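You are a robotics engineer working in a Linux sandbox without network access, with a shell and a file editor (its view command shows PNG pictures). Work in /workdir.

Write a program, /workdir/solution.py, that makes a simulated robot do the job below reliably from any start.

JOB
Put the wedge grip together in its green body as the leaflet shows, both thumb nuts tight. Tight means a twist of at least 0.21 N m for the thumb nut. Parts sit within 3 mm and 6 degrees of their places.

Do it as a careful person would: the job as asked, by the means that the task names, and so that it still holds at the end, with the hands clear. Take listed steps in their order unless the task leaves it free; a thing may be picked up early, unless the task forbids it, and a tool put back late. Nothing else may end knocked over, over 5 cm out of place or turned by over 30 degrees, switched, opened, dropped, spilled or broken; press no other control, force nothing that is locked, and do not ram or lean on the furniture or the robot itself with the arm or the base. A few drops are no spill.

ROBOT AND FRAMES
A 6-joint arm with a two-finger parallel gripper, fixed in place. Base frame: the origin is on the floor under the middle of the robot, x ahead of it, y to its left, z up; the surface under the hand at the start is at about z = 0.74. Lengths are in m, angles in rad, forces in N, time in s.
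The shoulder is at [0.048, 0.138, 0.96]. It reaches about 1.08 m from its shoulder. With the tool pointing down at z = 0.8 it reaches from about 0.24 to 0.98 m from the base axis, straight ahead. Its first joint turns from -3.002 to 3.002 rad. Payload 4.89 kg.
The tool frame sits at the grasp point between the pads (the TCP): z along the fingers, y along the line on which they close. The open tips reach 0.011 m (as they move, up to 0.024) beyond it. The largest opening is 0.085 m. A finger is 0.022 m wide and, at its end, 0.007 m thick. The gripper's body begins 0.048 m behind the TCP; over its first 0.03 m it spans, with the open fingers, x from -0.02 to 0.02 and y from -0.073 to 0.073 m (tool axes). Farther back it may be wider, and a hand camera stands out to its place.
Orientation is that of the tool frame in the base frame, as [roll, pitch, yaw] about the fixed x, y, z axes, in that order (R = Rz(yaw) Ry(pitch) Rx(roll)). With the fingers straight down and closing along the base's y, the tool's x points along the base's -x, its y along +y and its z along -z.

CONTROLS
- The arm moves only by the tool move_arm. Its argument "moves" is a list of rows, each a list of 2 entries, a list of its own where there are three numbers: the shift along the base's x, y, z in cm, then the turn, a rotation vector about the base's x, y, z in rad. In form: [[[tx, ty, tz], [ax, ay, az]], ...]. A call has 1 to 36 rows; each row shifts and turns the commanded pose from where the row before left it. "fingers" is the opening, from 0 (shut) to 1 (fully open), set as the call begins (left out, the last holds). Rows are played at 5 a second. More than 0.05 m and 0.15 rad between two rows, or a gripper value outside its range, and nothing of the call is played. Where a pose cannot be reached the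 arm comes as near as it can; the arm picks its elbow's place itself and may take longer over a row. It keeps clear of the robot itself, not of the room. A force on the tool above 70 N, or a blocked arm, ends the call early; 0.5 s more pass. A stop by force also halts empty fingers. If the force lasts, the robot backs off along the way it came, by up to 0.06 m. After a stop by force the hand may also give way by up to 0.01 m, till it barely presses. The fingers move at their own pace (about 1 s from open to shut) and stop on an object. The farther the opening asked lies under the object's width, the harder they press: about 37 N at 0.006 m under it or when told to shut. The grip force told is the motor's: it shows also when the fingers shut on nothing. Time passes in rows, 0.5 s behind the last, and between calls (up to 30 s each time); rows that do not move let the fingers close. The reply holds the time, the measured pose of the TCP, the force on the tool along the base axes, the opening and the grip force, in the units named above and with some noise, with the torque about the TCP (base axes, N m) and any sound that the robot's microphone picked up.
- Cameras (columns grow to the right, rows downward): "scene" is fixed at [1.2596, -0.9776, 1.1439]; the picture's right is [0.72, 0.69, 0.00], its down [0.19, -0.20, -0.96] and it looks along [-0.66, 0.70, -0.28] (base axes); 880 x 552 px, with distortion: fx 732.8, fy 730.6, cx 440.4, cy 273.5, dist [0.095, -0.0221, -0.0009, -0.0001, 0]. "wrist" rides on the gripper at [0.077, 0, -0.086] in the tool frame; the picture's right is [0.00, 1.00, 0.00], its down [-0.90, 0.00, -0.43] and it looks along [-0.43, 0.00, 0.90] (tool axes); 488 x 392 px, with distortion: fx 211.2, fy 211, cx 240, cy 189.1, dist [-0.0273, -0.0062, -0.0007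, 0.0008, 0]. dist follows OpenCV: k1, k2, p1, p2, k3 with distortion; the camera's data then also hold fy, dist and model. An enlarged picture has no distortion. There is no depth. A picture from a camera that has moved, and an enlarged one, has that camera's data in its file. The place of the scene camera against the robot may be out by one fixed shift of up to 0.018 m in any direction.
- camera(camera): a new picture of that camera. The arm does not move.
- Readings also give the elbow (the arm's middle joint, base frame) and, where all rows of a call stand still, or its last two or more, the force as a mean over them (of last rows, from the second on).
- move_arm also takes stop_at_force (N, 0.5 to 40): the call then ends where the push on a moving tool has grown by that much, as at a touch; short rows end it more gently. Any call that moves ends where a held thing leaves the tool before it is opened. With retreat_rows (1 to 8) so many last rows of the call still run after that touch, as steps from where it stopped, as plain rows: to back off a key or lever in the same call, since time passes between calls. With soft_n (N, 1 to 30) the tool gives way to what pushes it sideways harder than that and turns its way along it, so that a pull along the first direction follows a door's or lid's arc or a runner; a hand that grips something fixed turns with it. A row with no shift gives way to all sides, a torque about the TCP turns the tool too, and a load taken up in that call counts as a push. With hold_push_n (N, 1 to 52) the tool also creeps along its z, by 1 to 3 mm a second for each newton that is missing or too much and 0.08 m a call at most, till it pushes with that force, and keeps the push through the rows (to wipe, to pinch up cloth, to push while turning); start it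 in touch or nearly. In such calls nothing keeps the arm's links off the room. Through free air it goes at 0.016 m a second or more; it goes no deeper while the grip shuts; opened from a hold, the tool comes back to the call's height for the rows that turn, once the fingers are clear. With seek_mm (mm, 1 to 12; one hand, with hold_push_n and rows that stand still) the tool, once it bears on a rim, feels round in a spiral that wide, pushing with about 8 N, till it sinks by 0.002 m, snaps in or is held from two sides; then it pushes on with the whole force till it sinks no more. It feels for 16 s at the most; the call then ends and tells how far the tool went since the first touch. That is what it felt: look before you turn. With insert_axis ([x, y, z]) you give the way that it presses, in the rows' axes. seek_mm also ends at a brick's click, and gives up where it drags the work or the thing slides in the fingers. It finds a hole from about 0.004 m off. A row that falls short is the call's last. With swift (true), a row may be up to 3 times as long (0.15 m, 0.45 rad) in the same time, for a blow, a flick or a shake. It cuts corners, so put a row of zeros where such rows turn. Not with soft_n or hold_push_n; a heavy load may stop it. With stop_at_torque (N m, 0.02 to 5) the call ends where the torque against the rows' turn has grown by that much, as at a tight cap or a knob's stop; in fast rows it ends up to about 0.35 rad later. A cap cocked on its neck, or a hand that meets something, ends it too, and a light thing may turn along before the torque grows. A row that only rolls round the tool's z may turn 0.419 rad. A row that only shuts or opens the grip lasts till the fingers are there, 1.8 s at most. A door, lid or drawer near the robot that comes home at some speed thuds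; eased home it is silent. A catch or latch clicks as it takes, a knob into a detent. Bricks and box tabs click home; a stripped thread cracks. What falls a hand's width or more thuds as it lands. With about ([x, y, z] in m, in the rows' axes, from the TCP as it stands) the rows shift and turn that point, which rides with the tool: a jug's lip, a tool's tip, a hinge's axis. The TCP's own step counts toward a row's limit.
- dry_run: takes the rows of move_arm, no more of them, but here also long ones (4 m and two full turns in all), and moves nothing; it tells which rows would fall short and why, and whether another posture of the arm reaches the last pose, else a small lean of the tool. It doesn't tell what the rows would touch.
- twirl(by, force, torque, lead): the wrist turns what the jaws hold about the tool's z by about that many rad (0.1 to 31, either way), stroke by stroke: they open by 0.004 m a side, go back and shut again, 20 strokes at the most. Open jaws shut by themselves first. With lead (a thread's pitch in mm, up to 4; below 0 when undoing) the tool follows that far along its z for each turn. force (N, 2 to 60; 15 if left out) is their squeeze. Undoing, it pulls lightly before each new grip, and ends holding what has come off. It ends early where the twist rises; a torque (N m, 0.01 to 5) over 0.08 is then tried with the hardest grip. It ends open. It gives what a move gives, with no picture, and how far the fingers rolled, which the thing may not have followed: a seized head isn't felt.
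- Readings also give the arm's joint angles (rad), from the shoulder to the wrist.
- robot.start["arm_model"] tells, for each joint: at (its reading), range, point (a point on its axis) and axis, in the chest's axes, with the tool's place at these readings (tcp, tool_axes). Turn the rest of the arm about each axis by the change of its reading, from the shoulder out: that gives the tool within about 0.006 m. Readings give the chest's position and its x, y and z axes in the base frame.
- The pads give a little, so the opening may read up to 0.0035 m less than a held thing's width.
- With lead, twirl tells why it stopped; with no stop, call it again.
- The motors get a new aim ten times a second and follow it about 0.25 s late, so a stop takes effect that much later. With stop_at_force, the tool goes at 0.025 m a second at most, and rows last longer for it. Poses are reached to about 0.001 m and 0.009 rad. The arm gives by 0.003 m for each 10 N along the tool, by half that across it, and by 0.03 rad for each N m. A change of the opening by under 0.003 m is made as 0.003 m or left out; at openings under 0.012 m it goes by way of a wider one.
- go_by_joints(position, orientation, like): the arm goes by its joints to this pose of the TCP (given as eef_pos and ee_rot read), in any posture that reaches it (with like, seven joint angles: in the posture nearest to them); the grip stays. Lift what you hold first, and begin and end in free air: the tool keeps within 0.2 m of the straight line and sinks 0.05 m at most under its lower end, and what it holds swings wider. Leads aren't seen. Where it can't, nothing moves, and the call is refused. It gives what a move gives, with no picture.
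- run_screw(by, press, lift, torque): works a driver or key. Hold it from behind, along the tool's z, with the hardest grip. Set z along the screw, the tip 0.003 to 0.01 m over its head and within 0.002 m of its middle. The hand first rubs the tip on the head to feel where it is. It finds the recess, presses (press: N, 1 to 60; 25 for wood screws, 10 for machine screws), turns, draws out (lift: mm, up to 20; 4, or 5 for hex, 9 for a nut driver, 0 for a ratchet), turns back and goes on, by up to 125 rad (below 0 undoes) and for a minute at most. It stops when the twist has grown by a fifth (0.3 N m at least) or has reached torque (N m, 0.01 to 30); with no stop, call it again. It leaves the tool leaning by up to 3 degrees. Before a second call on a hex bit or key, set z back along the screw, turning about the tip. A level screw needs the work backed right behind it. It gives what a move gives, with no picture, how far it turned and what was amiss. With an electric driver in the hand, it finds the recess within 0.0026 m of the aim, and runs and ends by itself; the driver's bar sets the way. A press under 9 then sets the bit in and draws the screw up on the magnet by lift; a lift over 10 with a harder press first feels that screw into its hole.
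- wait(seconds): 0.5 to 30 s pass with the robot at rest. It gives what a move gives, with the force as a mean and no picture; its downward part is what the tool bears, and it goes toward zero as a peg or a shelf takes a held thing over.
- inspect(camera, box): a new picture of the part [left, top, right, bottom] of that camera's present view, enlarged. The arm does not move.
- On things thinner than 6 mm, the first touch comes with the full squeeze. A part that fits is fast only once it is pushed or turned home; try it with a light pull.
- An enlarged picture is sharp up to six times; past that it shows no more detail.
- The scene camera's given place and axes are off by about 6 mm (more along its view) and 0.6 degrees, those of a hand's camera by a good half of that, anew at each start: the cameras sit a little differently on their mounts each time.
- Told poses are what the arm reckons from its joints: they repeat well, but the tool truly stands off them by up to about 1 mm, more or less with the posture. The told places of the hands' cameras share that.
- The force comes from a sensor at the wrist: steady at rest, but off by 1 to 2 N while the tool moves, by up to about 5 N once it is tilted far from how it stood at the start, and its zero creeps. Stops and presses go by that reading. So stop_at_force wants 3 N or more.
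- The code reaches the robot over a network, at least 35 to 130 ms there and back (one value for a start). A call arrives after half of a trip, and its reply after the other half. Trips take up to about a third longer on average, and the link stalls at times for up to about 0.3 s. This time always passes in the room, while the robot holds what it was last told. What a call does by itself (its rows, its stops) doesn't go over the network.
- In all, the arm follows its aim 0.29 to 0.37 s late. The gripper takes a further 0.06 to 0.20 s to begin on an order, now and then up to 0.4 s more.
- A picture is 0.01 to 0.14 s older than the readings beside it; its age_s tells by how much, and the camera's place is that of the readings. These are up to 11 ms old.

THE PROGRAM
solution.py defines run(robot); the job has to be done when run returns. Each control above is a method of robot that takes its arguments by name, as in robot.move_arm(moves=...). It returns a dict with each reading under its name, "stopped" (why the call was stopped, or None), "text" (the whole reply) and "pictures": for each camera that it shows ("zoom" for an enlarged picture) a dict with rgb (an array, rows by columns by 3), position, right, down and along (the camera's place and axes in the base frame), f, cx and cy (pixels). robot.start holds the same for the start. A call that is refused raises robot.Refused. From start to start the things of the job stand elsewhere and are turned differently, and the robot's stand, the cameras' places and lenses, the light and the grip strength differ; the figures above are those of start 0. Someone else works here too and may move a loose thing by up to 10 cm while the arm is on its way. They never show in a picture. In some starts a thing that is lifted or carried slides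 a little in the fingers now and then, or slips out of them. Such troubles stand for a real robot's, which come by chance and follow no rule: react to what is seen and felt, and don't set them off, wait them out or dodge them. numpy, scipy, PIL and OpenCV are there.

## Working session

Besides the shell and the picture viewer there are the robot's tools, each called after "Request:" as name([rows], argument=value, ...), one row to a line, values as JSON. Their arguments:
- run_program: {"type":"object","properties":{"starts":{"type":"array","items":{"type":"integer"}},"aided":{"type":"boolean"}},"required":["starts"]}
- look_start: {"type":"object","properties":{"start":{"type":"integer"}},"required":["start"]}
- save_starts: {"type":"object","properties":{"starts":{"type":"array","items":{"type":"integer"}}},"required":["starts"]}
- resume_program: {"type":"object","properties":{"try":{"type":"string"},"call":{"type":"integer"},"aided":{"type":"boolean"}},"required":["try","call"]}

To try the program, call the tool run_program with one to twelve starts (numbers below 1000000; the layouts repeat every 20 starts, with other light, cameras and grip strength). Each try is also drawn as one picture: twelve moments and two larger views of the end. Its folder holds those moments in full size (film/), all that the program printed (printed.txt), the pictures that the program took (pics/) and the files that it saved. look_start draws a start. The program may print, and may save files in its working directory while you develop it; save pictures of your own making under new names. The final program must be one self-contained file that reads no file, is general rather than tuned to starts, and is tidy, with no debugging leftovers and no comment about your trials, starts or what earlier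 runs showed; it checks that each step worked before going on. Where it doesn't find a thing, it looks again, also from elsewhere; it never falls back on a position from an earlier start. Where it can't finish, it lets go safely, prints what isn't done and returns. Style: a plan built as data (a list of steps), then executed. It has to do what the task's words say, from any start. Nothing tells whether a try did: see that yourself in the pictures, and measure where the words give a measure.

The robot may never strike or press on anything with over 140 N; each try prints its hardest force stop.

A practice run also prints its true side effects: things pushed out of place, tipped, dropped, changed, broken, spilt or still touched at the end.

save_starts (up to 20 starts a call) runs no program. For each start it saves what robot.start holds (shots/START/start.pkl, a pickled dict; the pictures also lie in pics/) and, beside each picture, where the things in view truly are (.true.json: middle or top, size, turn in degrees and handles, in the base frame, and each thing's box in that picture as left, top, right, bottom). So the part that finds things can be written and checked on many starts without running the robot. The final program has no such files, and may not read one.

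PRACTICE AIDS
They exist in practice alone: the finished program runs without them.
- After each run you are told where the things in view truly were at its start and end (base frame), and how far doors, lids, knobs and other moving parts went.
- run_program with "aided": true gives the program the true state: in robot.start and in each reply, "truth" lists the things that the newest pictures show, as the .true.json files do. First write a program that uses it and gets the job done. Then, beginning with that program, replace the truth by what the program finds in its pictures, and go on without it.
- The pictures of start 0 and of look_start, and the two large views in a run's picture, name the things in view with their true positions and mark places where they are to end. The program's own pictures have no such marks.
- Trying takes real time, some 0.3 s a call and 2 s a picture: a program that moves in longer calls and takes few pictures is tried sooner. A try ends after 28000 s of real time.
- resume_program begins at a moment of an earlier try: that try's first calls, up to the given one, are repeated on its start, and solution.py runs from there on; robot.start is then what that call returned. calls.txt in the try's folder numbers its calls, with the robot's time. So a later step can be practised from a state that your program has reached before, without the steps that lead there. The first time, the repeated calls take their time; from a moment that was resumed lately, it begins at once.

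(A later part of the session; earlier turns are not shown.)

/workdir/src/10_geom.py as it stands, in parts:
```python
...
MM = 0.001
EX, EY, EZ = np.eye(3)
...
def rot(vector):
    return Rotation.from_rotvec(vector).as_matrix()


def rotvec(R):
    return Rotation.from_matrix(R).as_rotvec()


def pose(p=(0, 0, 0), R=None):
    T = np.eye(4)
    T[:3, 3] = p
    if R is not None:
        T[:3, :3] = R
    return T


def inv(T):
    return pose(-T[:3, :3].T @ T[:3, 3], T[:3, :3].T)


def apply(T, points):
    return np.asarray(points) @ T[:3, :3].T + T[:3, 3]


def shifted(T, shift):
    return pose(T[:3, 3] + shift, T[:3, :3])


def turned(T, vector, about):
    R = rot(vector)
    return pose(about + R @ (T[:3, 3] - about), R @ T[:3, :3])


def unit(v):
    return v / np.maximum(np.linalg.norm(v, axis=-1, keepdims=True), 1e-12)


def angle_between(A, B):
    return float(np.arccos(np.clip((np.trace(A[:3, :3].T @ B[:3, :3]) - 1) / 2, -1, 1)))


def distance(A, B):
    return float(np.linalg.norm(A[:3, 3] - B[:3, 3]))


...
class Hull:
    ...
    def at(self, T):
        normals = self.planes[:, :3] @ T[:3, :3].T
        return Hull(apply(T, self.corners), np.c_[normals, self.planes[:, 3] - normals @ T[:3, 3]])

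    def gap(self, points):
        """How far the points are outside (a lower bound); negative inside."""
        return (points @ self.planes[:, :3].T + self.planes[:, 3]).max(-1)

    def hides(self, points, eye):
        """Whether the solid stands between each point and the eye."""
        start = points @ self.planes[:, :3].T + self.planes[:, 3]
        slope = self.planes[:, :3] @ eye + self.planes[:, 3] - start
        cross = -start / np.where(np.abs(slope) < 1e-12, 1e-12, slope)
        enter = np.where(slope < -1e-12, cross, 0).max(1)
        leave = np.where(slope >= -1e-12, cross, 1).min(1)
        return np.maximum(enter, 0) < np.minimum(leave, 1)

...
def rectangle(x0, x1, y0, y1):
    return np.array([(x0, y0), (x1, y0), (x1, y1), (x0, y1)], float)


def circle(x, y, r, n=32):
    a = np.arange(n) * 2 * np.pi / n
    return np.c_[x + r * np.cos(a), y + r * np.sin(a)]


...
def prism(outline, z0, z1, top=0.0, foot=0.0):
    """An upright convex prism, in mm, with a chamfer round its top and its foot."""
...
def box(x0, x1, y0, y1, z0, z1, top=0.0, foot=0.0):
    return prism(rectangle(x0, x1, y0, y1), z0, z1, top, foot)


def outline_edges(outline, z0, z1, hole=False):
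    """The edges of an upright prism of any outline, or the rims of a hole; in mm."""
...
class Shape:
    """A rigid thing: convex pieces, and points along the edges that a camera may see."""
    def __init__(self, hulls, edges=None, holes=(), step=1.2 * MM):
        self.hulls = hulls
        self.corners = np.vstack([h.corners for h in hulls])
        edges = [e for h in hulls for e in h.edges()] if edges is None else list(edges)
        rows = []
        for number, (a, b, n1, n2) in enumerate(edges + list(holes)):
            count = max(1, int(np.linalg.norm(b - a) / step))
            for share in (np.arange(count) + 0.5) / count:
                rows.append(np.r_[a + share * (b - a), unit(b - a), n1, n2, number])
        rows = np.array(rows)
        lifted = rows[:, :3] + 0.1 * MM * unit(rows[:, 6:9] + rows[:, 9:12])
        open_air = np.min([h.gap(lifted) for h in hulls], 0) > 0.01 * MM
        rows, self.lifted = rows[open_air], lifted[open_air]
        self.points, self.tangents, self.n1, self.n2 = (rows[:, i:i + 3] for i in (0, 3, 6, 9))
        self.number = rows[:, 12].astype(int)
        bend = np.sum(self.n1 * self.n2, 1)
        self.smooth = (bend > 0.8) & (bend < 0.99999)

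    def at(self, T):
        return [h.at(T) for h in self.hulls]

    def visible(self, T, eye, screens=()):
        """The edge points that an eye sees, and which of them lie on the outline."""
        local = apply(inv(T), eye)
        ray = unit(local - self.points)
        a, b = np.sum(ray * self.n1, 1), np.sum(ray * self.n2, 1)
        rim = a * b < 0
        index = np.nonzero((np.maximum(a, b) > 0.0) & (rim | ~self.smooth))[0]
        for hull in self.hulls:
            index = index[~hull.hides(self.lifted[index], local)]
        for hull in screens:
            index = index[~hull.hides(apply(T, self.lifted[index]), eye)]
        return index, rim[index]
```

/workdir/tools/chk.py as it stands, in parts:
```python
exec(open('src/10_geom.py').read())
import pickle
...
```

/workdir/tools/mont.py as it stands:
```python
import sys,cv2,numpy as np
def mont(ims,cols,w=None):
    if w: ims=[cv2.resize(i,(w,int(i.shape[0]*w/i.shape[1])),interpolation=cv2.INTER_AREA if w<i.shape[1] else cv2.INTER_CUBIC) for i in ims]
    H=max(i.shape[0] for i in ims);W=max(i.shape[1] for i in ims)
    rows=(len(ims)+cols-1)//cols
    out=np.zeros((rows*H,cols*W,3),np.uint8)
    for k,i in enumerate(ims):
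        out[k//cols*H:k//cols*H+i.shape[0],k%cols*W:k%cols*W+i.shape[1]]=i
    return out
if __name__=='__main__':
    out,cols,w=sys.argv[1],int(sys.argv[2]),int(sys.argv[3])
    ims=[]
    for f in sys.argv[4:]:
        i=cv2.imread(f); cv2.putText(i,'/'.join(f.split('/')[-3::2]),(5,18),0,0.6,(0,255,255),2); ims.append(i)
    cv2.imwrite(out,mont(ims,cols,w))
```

View /workdir/view/a.png

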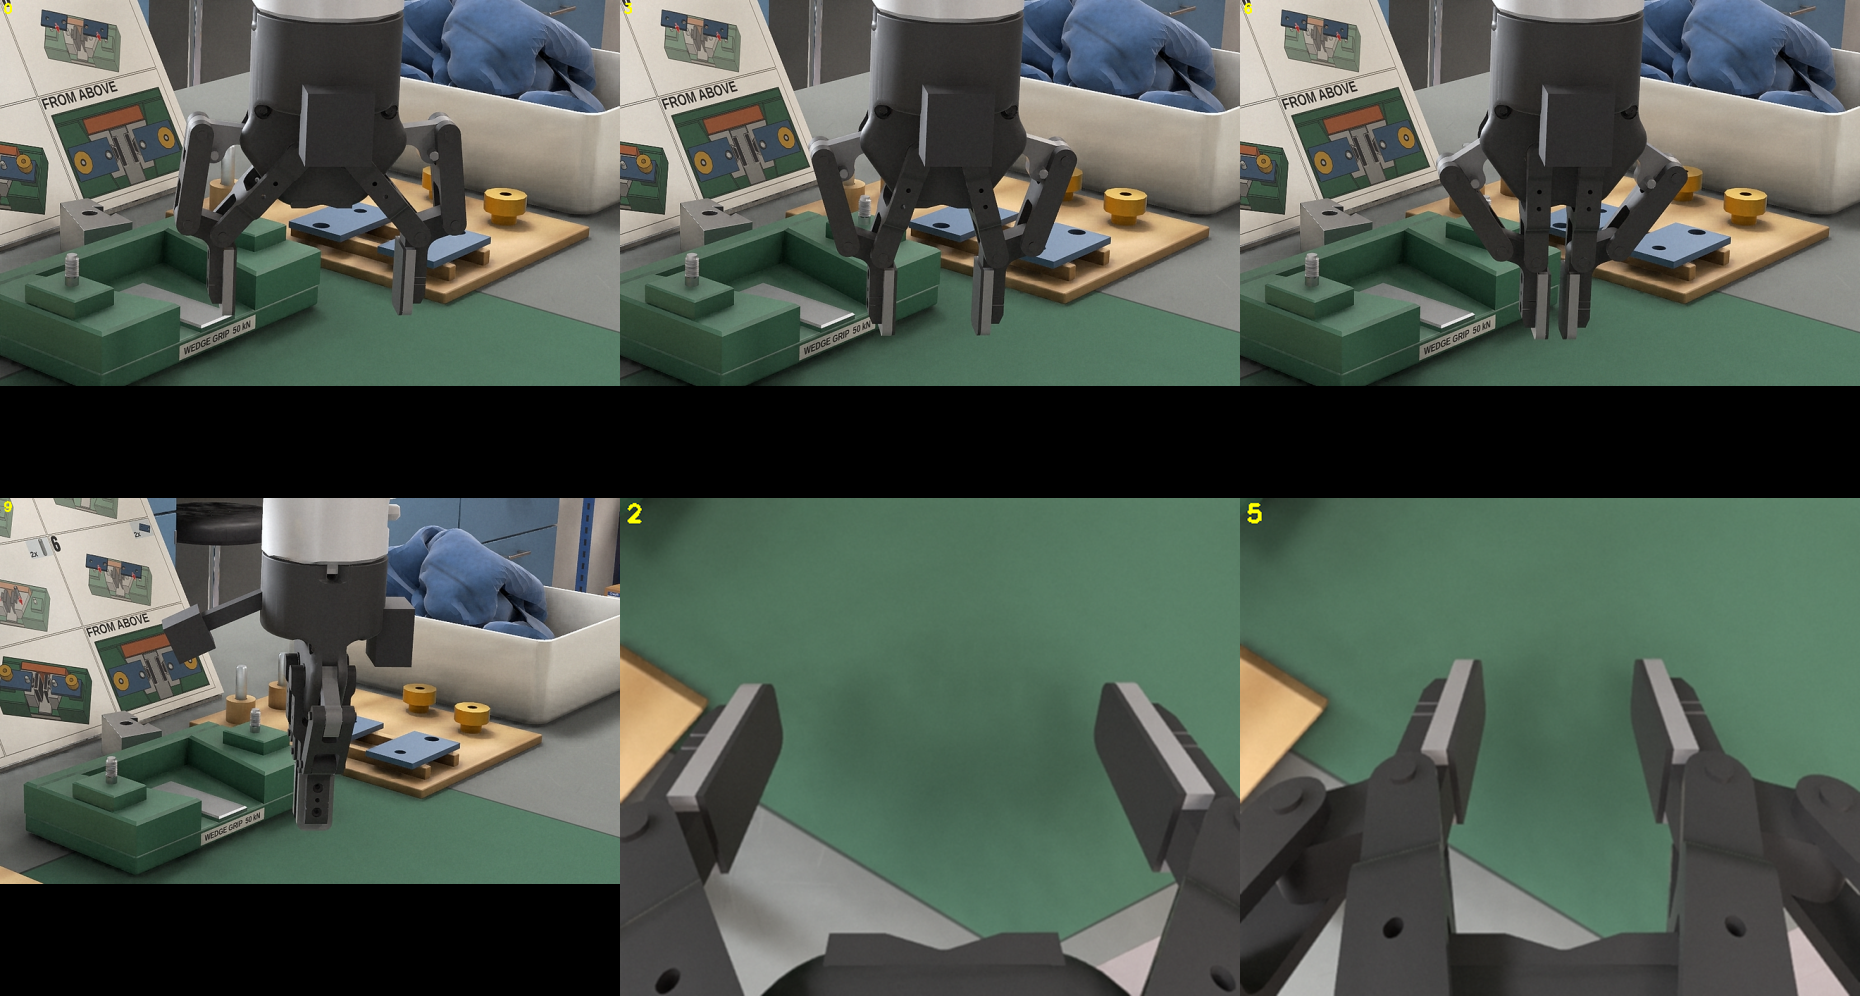

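```bash
cd /workdir; python3 - <<'EOF'
s=open('src/10_geom.py').read()
s=s.replace('''        """How far the points are outside (a lower bound); negative inside."""
        return (points @ self.planes[:, :3].T + self.planes[:, 3]).max(-1)
''','''        """How far the points are outside (exact for a box, else a lower bound); negative inside."""
        beyond = points @ self.planes[:, :3].T + self.planes[:, 3]
        most = beyond.max(-1)
        if len(self.planes) == 6 and abs(np.abs(self.planes[:, :3] @ self.planes[:, :3].T).sum() - 12) < 1e-3:
            return np.where(most > 0, np.linalg.norm(np.maximum(beyond, 0), axis=-1), most)
        return most
''')
s=s.replace('''        self.number = rows[:, 12].astype(int)
''','').replace("for number, (a, b, n1, n2) in enumerate(edges + list(holes)):","for a, b, n1, n2 in edges + list(holes):").replace("n1, n2, number]","n1, n2]")
s=s.replace('''        rows = np.array(rows)
''','''        rows = np.random.default_rng(0).permutation(rows)
''')
s=s.replace('''        self.corners = np.vstack([h.corners for h in hulls])
''','''        self.corners = np.vstack([h.corners for h in hulls])
        self.middle = (self.corners.min(0) + self.corners.max(0)) / 2
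        self.radius = np.linalg.norm(self.corners - self.middle, axis=1).max()
''')
s=s.replace('''    def visible(self, T, eye, screens=()):
        """The edge points that an eye sees, and which of them lie on the outline."""''','''    def visible(self, T, eye, screens=(), most=None):
        """The edge points that an eye sees, and which of them lie on the outline."""''')
s=s.replace("(rim | ~self.smooth))[0]","(rim | ~self.smooth))[0][:most]")
s=s.replace('''            index = index[~hull.hides(apply(T, self.lifted[index]), eye)]
''','''            if hull.in_way(apply(T, self.middle), self.radius, eye):
                index = index[~hull.hides(apply(T, self.lifted[index]), eye)]
''')
s=s.replace('''    def hides(self''','''    def in_way(self, middle, radius, eye):
        """Whether the solid might stand between a ball and the eye."""
        way = eye - middle
        nearest = middle + way * np.clip((self.middle - middle) @ way / (way @ way), 0, 1)
        return np.linalg.norm(self.middle - nearest) < self.radius + radius

    def hides(self''')
open('src/10_geom.py','w').write(s)
EOF
cp src/10_geom.py /tmp/g.py
cat > src/20_models.py <<'EOF'


# ---------------------------------------------------------------- the things of the job, in mm
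# The body's frame: on the table under its middle, x along it, y toward its back wall, z up.

FLOOR, SLIDE, WALL, BOSS, STUD = 16, 20, 40, 51, 69
AXIS_Y, PIN_X, STUD_X = -10.55, 32, 78


def body_shape():
    hulls = [box(-100, 100, -55.5, 55.5, 2, FLOOR, 1, 1),
             box(-100, 100, 41.5, 55.5, FLOOR, WALL, 2),
             box(-15.6, 15.6, -55.5, 19.1, FLOOR, SLIDE, 1.2)]
    for side in np.array([(1, 1), (-1, 1)]):
        hulls += [prism(side * [(34.9, -55.5), (100, -55.5), (100, 41.5), (59.8, 41.5)], FLOOR, WALL, 2),
                  prism(side * rectangle(64, 96, AXIS_Y - 20, AXIS_Y + 20), WALL, BOSS, 1),
                  prism(side * circle(STUD_X, AXIS_Y, 4, 16), BOSS, STUD, 1)]
    return Shape(hulls)


def carrier_shape():
    rim = [(-15.9, -30), (6.4, -30), (21.5, 30), (-15.9, 30), (-15.9, 8.2), (-9.5, 11.9), (-9.5, -11.9), (-15.9, -8.2)]
    pieces = [[(-9.5, -30), rim[1], rim[2], (-9.5, 30)],
              [rim[3], rim[4], rim[5], (-9.5, 30)],
              [rim[6], rim[7], rim[0], (-9.5, -30)]]
    return Shape([prism(piece, -17, 17) for piece in pieces], outline_edges(rim, -17, 17),
                 outline_edges(circle(0, 0, 5.4), -17, 17, hole=True), step=0.8 * MM)


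def jaw_shape():
    tongue = [(-2, -6.3), (6.4, -11.45), (6.4, 11.45), (-2, 6.3)]
    return Shape([box(-9.2, 0, -20, 20, -19.5, 19.5, 1, 1), prism(tongue, -19.5, 19.5, 1.2, 1.2)], step=0.8 * MM)


def plate_shape():
    holes = [edge for x, r in ((0, 6), (STUD_X - PIN_X, 4.65))
             for edge in outline_edges(circle(x, 0, r), -2.5, 2.5, hole=True)]
    return Shape([box(-8, 62, -22, 22, -2.5, 2.5)], holes=holes, step=0.8 * MM)


def nut_shape():
    return Shape([prism(circle(0, 0, 15, 12), -1.5, 10.5), prism(circle(0, 0, 9, 12), -10.5, -1.5)],
                 holes=outline_edges(circle(0, 0, 4.3), -10.5, 10.5, hole=True), step=0.6 * MM)


def leaflet_shape():
    lean = pose((0, -0.094, 0.001), rot(-np.radians(28) * EX))
    return Shape([box(-210, 210, -3, 0, 0, 297).at(lean)], step=8 * MM)


BODY = body_shape()
LEAFLET = leaflet_shape()
TUB = Shape([box(-105, 105, -145, 145, 0, 80)], step=5 * MM)
EOF
cat > src/30_vision.py <<'EOF'


# ---------------------------------------------------------------- pictures

BINS = 8


class View:
    """One picture without distortion, its camera's place, and the hand that stands in it."""

    def __init__(self, picture, mount, hand=()):
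        self.rgb, self.f = picture["rgb"], float(picture["f"])
        self.centre = np.array([picture["cx"], picture["cy"]], float)
        if "dist" in picture:
            straight = np.array([[self.f, 0, picture["cx"]], [0, self.f, picture["cy"]], [0, 0, 1]])
            lens = straight.copy()
            lens[1, 1] = picture["fy"]
            maps = cv2.initUndistortRectifyMap(lens, np.array(picture["dist"], float), None, straight,
                                               self.rgb.shape[1::-1], cv2.CV_32FC1)
            self.rgb = cv2.remap(self.rgb, *maps, cv2.INTER_CUBIC, borderMode=cv2.BORDER_REPLICATE)
        u, _, vt = np.linalg.svd(np.c_[picture["right"], picture["down"], picture["along"]])
        self.told = pose(picture["position"], u @ vt)
        self.mount, self.hand = mount, list(hand)
        self.size = np.array(self.rgb.shape[1::-1])
        self.tone = cv2.GaussianBlur(16 * np.sqrt(self.rgb.astype(np.float32) + 8), (0, 0), 0.7)
        self.maps = {}

    @property
    def T(self):
        return self.told @ self.mount

    @property
    def eye(self):
        return self.T[:3, 3]

    def local(self, points):
        return apply(inv(self.T), points)

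    def project(self, points):
        q = self.local(points)
        return q[..., :2] / np.maximum(q[..., 2:], 0.01) * self.f + self.centre

    def on_level(self, pixels, z):
        """Where the rays through these pixels meet the height z."""
        q = (np.asarray(pixels, float) - self.centre) / self.f
        ray = np.concatenate([q, np.ones_like(q[..., :1])], -1) @ self.T[:3, :3].T
        return self.eye + ray * (z - self.eye[2]) / np.minimum(ray[..., 2:], -0.02)

    def scale(self, point):
        """Pixels to the metre at that point."""
        return self.f / max(self.local(point)[2], 0.01)

    def inside(self, pixels, border=1):
        return np.all((pixels >= border) & (pixels < self.size - 1 - border), -1)

    def cover(self, hulls, grow=0):
        """The pixels that these solids cover."""
        mask = np.zeros(self.rgb.shape[:2], np.uint8)
        for hull in hulls:
            front = hull.corners[self.local(hull.corners)[:, 2] > 0.02]
            if len(front) > 2:
                cv2.fillConvexPoly(mask, cv2.convexHull(self.project(front).round().astype(np.int32)), 1)
        return cv2.dilate(mask, np.ones((2 * grow + 1,) * 2, np.uint8)) > 0

    def response(self, reach):
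        """For each direction, how strong an edge runs within so many pixels."""
        reach = int(np.clip(round(reach), 1, 24))
        if reach not in self.maps:
            tone = cv2.GaussianBlur(self.tone, (0, 0), 0.6)
            gx, gy = (cv2.Sobel(tone, cv2.CV_32F, *d, scale=1 / 8) for d in ((1, 0), (0, 1)))
            xx, xy, yy = (cv2.GaussianBlur(np.sum(a, 2), (0, 0), 0.8) for a in (gx * gx, gx * gy, gy * gy))
            sharp = np.hypot(xx - yy, 2 * xy)
            strength, direction = sharp / (sharp + 16), np.arctan2(2 * xy, xx - yy)
            disc = cv2.getStructuringElement(cv2.MORPH_ELLIPSE, (2 * reach + 1,) * 2)
            maps = np.array([cv2.blur(cv2.dilate(strength * np.maximum(np.cos(direction - 2 * np.pi * b / BINS), 0) ** 2, disc),
                                      (reach // 2 * 2 + 1,) * 2) for b in range(BINS)], np.float32)
            self.maps[reach] = maps - 0.5 * np.roll(maps, BINS // 2, 0)
        return self.maps[reach]

    def trace(self, shape, T, screens=(), most=None):
        """The visible edge points of a shape: in the room, in the picture, and their normals there."""
        index, rim = shape.visible(T, self.eye, self.hand + list(screens), most)
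        points = apply(T, shape.points[index])
        pixels = self.project(points)
        along = unit(self.project(points + 1e-4 * shape.tangents[index] @ T[:3, :3].T) - pixels)
        return points, pixels, np.c_[-along[:, 1], along[:, 0]], rim

    def nearest_edges(self, pixels, normals, spread):
        """Along each normal, the offset to the likeliest edge, and its strength."""
        steps = np.arange(-np.ceil(2 * spread + 2), np.ceil(2 * spread + 2) + 0.1, 0.5)
        along = np.c_[normals[:, 1], -normals[:, 0]]
        line = pixels[:, None] + steps[:, None] * normals[:, None]
        profile = sum(cv2.remap(self.tone, (line + k * along[:, None]).astype(np.float32), None, cv2.INTER_CUBIC,
                                borderMode=cv2.BORDER_REPLICATE) for k in (-1.5, 0, 1.5)) / 3
        slope = np.linalg.norm(profile[:, 2:] - profile[:, :-2], axis=2)
        before, here, after, steps = slope[:, :-2], slope[:, 1:-1], slope[:, 2:], steps[2:-2]
        merit = (here >= after) * (here > before) * np.sqrt(np.maximum(here - 2, 0)) * np.exp(-0.5 * (steps / spread) ** 2)
        best = np.arange(len(pixels)), merit.argmax(1)
        bend = np.minimum(before[best] - 2 * here[best] + after[best], -1e-6)
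        offset = steps[best[1]] + np.clip(0.25 * (before[best] - after[best]) / bend, -0.5, 0.5)
        return offset, np.clip((here[best] - 2) / 6, 0, 1) * (merit[best] > 0)


def sweep(shape, views, poses, shifts, slack, screens=()):
    """How well edges bear out each pose at each shift, give or take the slack: a table of scores."""
    scores = []
    for T in poses:
        total, count = np.zeros(len(shifts)), np.zeros(len(shifts))
        for view in views:
            points, _, normals, _ = view.trace(shape, T, screens, most=200)
            bins = np.round(np.arctan2(normals[:, 1], normals[:, 0]) * BINS / np.pi).astype(int) % BINS
            q = view.local(points).astype(np.float32) + (shifts @ view.T[:3, :3]).astype(np.float32)[:, None]
            zoom = view.f / np.maximum(q[..., 2], 0.01)
            u, v = ((q[..., k] * zoom + (view.centre[k] + 0.5)).astype(int) for k in (0, 1))
            seen = (u > 0) & (v > 0) & (u < view.size[0]) & (v < view.size[1])
            response = view.response(slack * view.scale(apply(T, shape.middle)))
            total += np.sum(response[bins, v * seen, u * seen] * seen, 1)
            count += seen.sum(1)
        scores.append(total / (count + 25))
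    return np.array(scores)


def grid(radius, step):
    line = np.arange(-int(radius / step), int(radius / step) + 1) * step
    points = np.array([(x, y, 0) for x in line for y in line])
    return points[np.linalg.norm(points, axis=1) <= radius]


def best_guesses(shape, views, poses, shifts, slack, count, screens=()):
    """The best scoring poses of a sweep that differ from each other."""
    scores = sweep(shape, views, poses, shifts, slack, screens)
    guesses = []
    for i in np.argsort(-scores.max(1)):
        T = shifted(poses[i], shifts[scores[i].argmax()])
        if all(angle_between(T, other) > 0.2 or distance(T, other) > 4 * slack for other in guesses):
            guesses.append(T)
        if len(guesses) == count:
            break
    return guesses


def fit(shape, views, T, spreads, give, screens=(), mount=None):
    """Pulls a shape's edges onto those in the views.

    spreads: how far to look for an edge, round by round; give: how freely the pose may shift and
    turn along the base's axes. With a mount, the camera's mount is corrected along with the pose.
    """
    start = T
    stiffness = 1 / np.square(np.r_[give, [4 * MM] * 3, [0.01] * 3])
    for spread in spreads:
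        middle = apply(T, shape.middle)
        rows, misses, weights, widths = [], [], [], []
        for view in views:
            points, pixels, normals, _ = view.trace(shape, T, screens, most=2500)
            keep = view.inside(pixels, 3)
            if keep.sum() < 5:
                continue
            points, pixels, normals = points[keep], pixels[keep], normals[keep]
            width = max(spread * view.scale(middle), 1.0)
            offset, strength = view.nearest_edges(pixels, normals, width)
            q = view.local(points)
            pull = np.c_[normals, -np.sum(normals * q[:, :2], 1) / q[:, 2]] * view.f / q[:, 2:]
            push = pull @ view.T[:3, :3].T
            rows.append(np.c_[push, np.cross(points - middle, push), -pull, -np.cross(q, pull)])
            misses.append(offset)
            weights.append(strength)
            widths.append(np.full(len(offset), width))
        if not rows:
            break
        n = 6 if mount is None else 12
        J, miss, weight, width = np.vstack(rows)[:, :n], *map(np.concatenate, (misses, weights, widths))
        strayed = np.r_[middle - apply(start, shape.middle), rotvec(T[:3, :3] @ start[:3, :3].T)]
        if mount is not None:
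            strayed = np.r_[strayed, mount[:3, 3], rotvec(mount[:3, :3])]
        step = np.zeros(n)
        for softness in (1.5, 1.0, 0.7, 0.5, 0.4, 0.4):
            w = weight / (1 + ((miss - J @ step) / (softness * width)) ** 2) ** 2 / (4 * width ** 2)
            step = np.linalg.solve((J * w[:, None]).T @ J + np.diag(stiffness[:n]),
                                   J.T @ (w * miss) - stiffness[:n] * strayed)
        T = shifted(turned(T, step[3:6], middle), step[:3])
        if mount is not None:
            mount[:] = mount @ pose(step[6:9], rot(step[9:]))
    return T


def support(shape, views, T, screens=(), slack=0.25 * MM):
    """The share of a shape's visible edges that the views bear out, its outline counting most."""
    hits, count = 0.0, 0.0
    for view in views:
        points, pixels, normals, rim = view.trace(shape, T, screens, most=1500)
        keep = view.inside(pixels, 3)
        if keep.any():
            width = max(slack * view.scale(points.mean(0)), 0.8)
            offset, strength = view.nearest_edges(pixels[keep], normals[keep], width)
            weight = np.where(rim[keep], 1.0, 0.4)
            hits += np.sum(weight * np.minimum(2 * strength, 1) / (1 + (offset / width) ** 4))
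            count += weight.sum()
    return hits / (count + 15)


def narrowing(start, end=0.25 * MM):
    """Search spreads that shrink from start to end."""
    return list(np.geomspace(start, end, 2 + int(2.2 * np.log(start / end)))) + [end]


def level(shift, turn, lift=1 * MM):
    """The give of a thing that stands flat."""
    return [shift, shift, lift, 0.002, 0.002, turn]


def loose(shift, turn):
    return [shift] * 3 + [turn] * 3
EOF
cat > tools/lib.py <<'EOF'
import os; os.environ['OMP_NUM_THREADS']='1'; os.environ['OPENBLAS_NUM_THREADS']='1'
import glob,pickle,sys,json,time
for _f in sorted(glob.glob('/workdir/src/[0-9]*.py')): exec(compile(open(_f).read(),_f,'exec'))
cv2.setNumThreads(1)
sys.path.insert(0,'/workdir/tools')
from mont import mont
np.set_printoptions(suppress=True,linewidth=200,precision=4)
def draw(v,items,k=1,screens=(),label=None):
    im=cv2.resize(v.rgb[...,::-1],None,fx=k,fy=k,interpolation=cv2.INTER_CUBIC)
    for S,T in items:
        for u in v.trace(S,T,screens)[1]:
            if np.abs(u).max()<5000: cv2.circle(im,tuple(np.int32(((u+.5)*k-.5)*16)),9,(0,0,255),-1,cv2.LINE_AA,4)
    if label: cv2.putText(im,str(label),(5,18),0,0.55,(0,255,255),2)
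    return im
def truth(s):
    T={}
    for c in ('scene','wrist'):
        for t in json.load(open(f'/workdir/shots/{s}/pics/000_{c}.true.json'))['things']:
            T[(t['name'],tuple(t['centre']))]=t
    return list(T.values())
def yaw(T): return np.degrees(np.arctan2(T[1,0],T[0,0]))
STARTS=[s for s in range(20) if s!=5]
EOF
cat > tools/t_scene.py <<'EOF'
exec(open('tools/lib.py').read())
ims=[]
for s in (0,3,4,6,8,12):
    d=pickle.load(open(f'shots/{s}/start.pkl','rb')); v=View(d['pictures']['scene'],np.eye(4))
    tr={t['name']:t for t in truth(s)}
    items=[]
    for n,S in (('grip body',BODY),('wedge grip leaflet',LEAFLET),('laundry tub',TUB)):
        if n not in tr: continue
        T0=pose([*tr[n]['centre'][:2],0.74],rot(EZ*np.radians(tr[n]['yaw'])))
        g=best_guesses(S,[v],[T0],grid(.05,.004),.003,1)[0]
        T=fit(S,[v],g,narrowing(.006,.001),level(.02,.05,.01)); items.append((S,T))
        print(s,n,T[:3,3]-T0[:3,3],yaw(T)-yaw(T0),support(S,[v],T))
    ims.append(draw(v,items))
cv2.imwrite('view/a.png',mont(ims,2))
EOF
python3 tools/t_scene.py
```

```text
0 laundry tub [ 0.0095 -0.0147 -0.0025] 0.9097538481903626 0.43713888194855277
3 grip body [-0.0052  0.0048  0.0152] -0.41023945849769916 0.7889746168289975
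3 wedge grip leaflet [-0.0104 -0.0196  0.01  ] 0.40776092492575344 0.5943852097319122
4 grip body [ 0.0088 -0.0005  0.0319] 0.31059421896659956 0.6836552540518203
4 wedge grip leaflet [-0.0406  0.0104 -0.0022] -1.4045552977193267 0.42669565817838423
6 grip body [-0.0038 -0.0041  0.0107] 0.1185412587780661 0.7393424912822883
6 wedge grip leaflet [-0.0262  0.0191  0.0012] -0.7158829828669866 0.5458249803194687
6 laundry tub [-0.0102  0.0345  0.0024] 0.06470767202218042 0.713090055084969
8 grip body [0.0047 0.0056 0.0166] -0.021521780348862762 0.6594435850119987
8 wedge grip leaflet [-0.0185  0.0409 -0.0008] -0.3083033778135018 0.5335251039981387
12 grip body [0.0152 0.0089 0.0207] 0.21603807450014756 0.6932978077456773
12 wedge grip leaflet [-0.0019 -0.0481 -0.0028] -0.4024385532748056 0.5628706016755225
```

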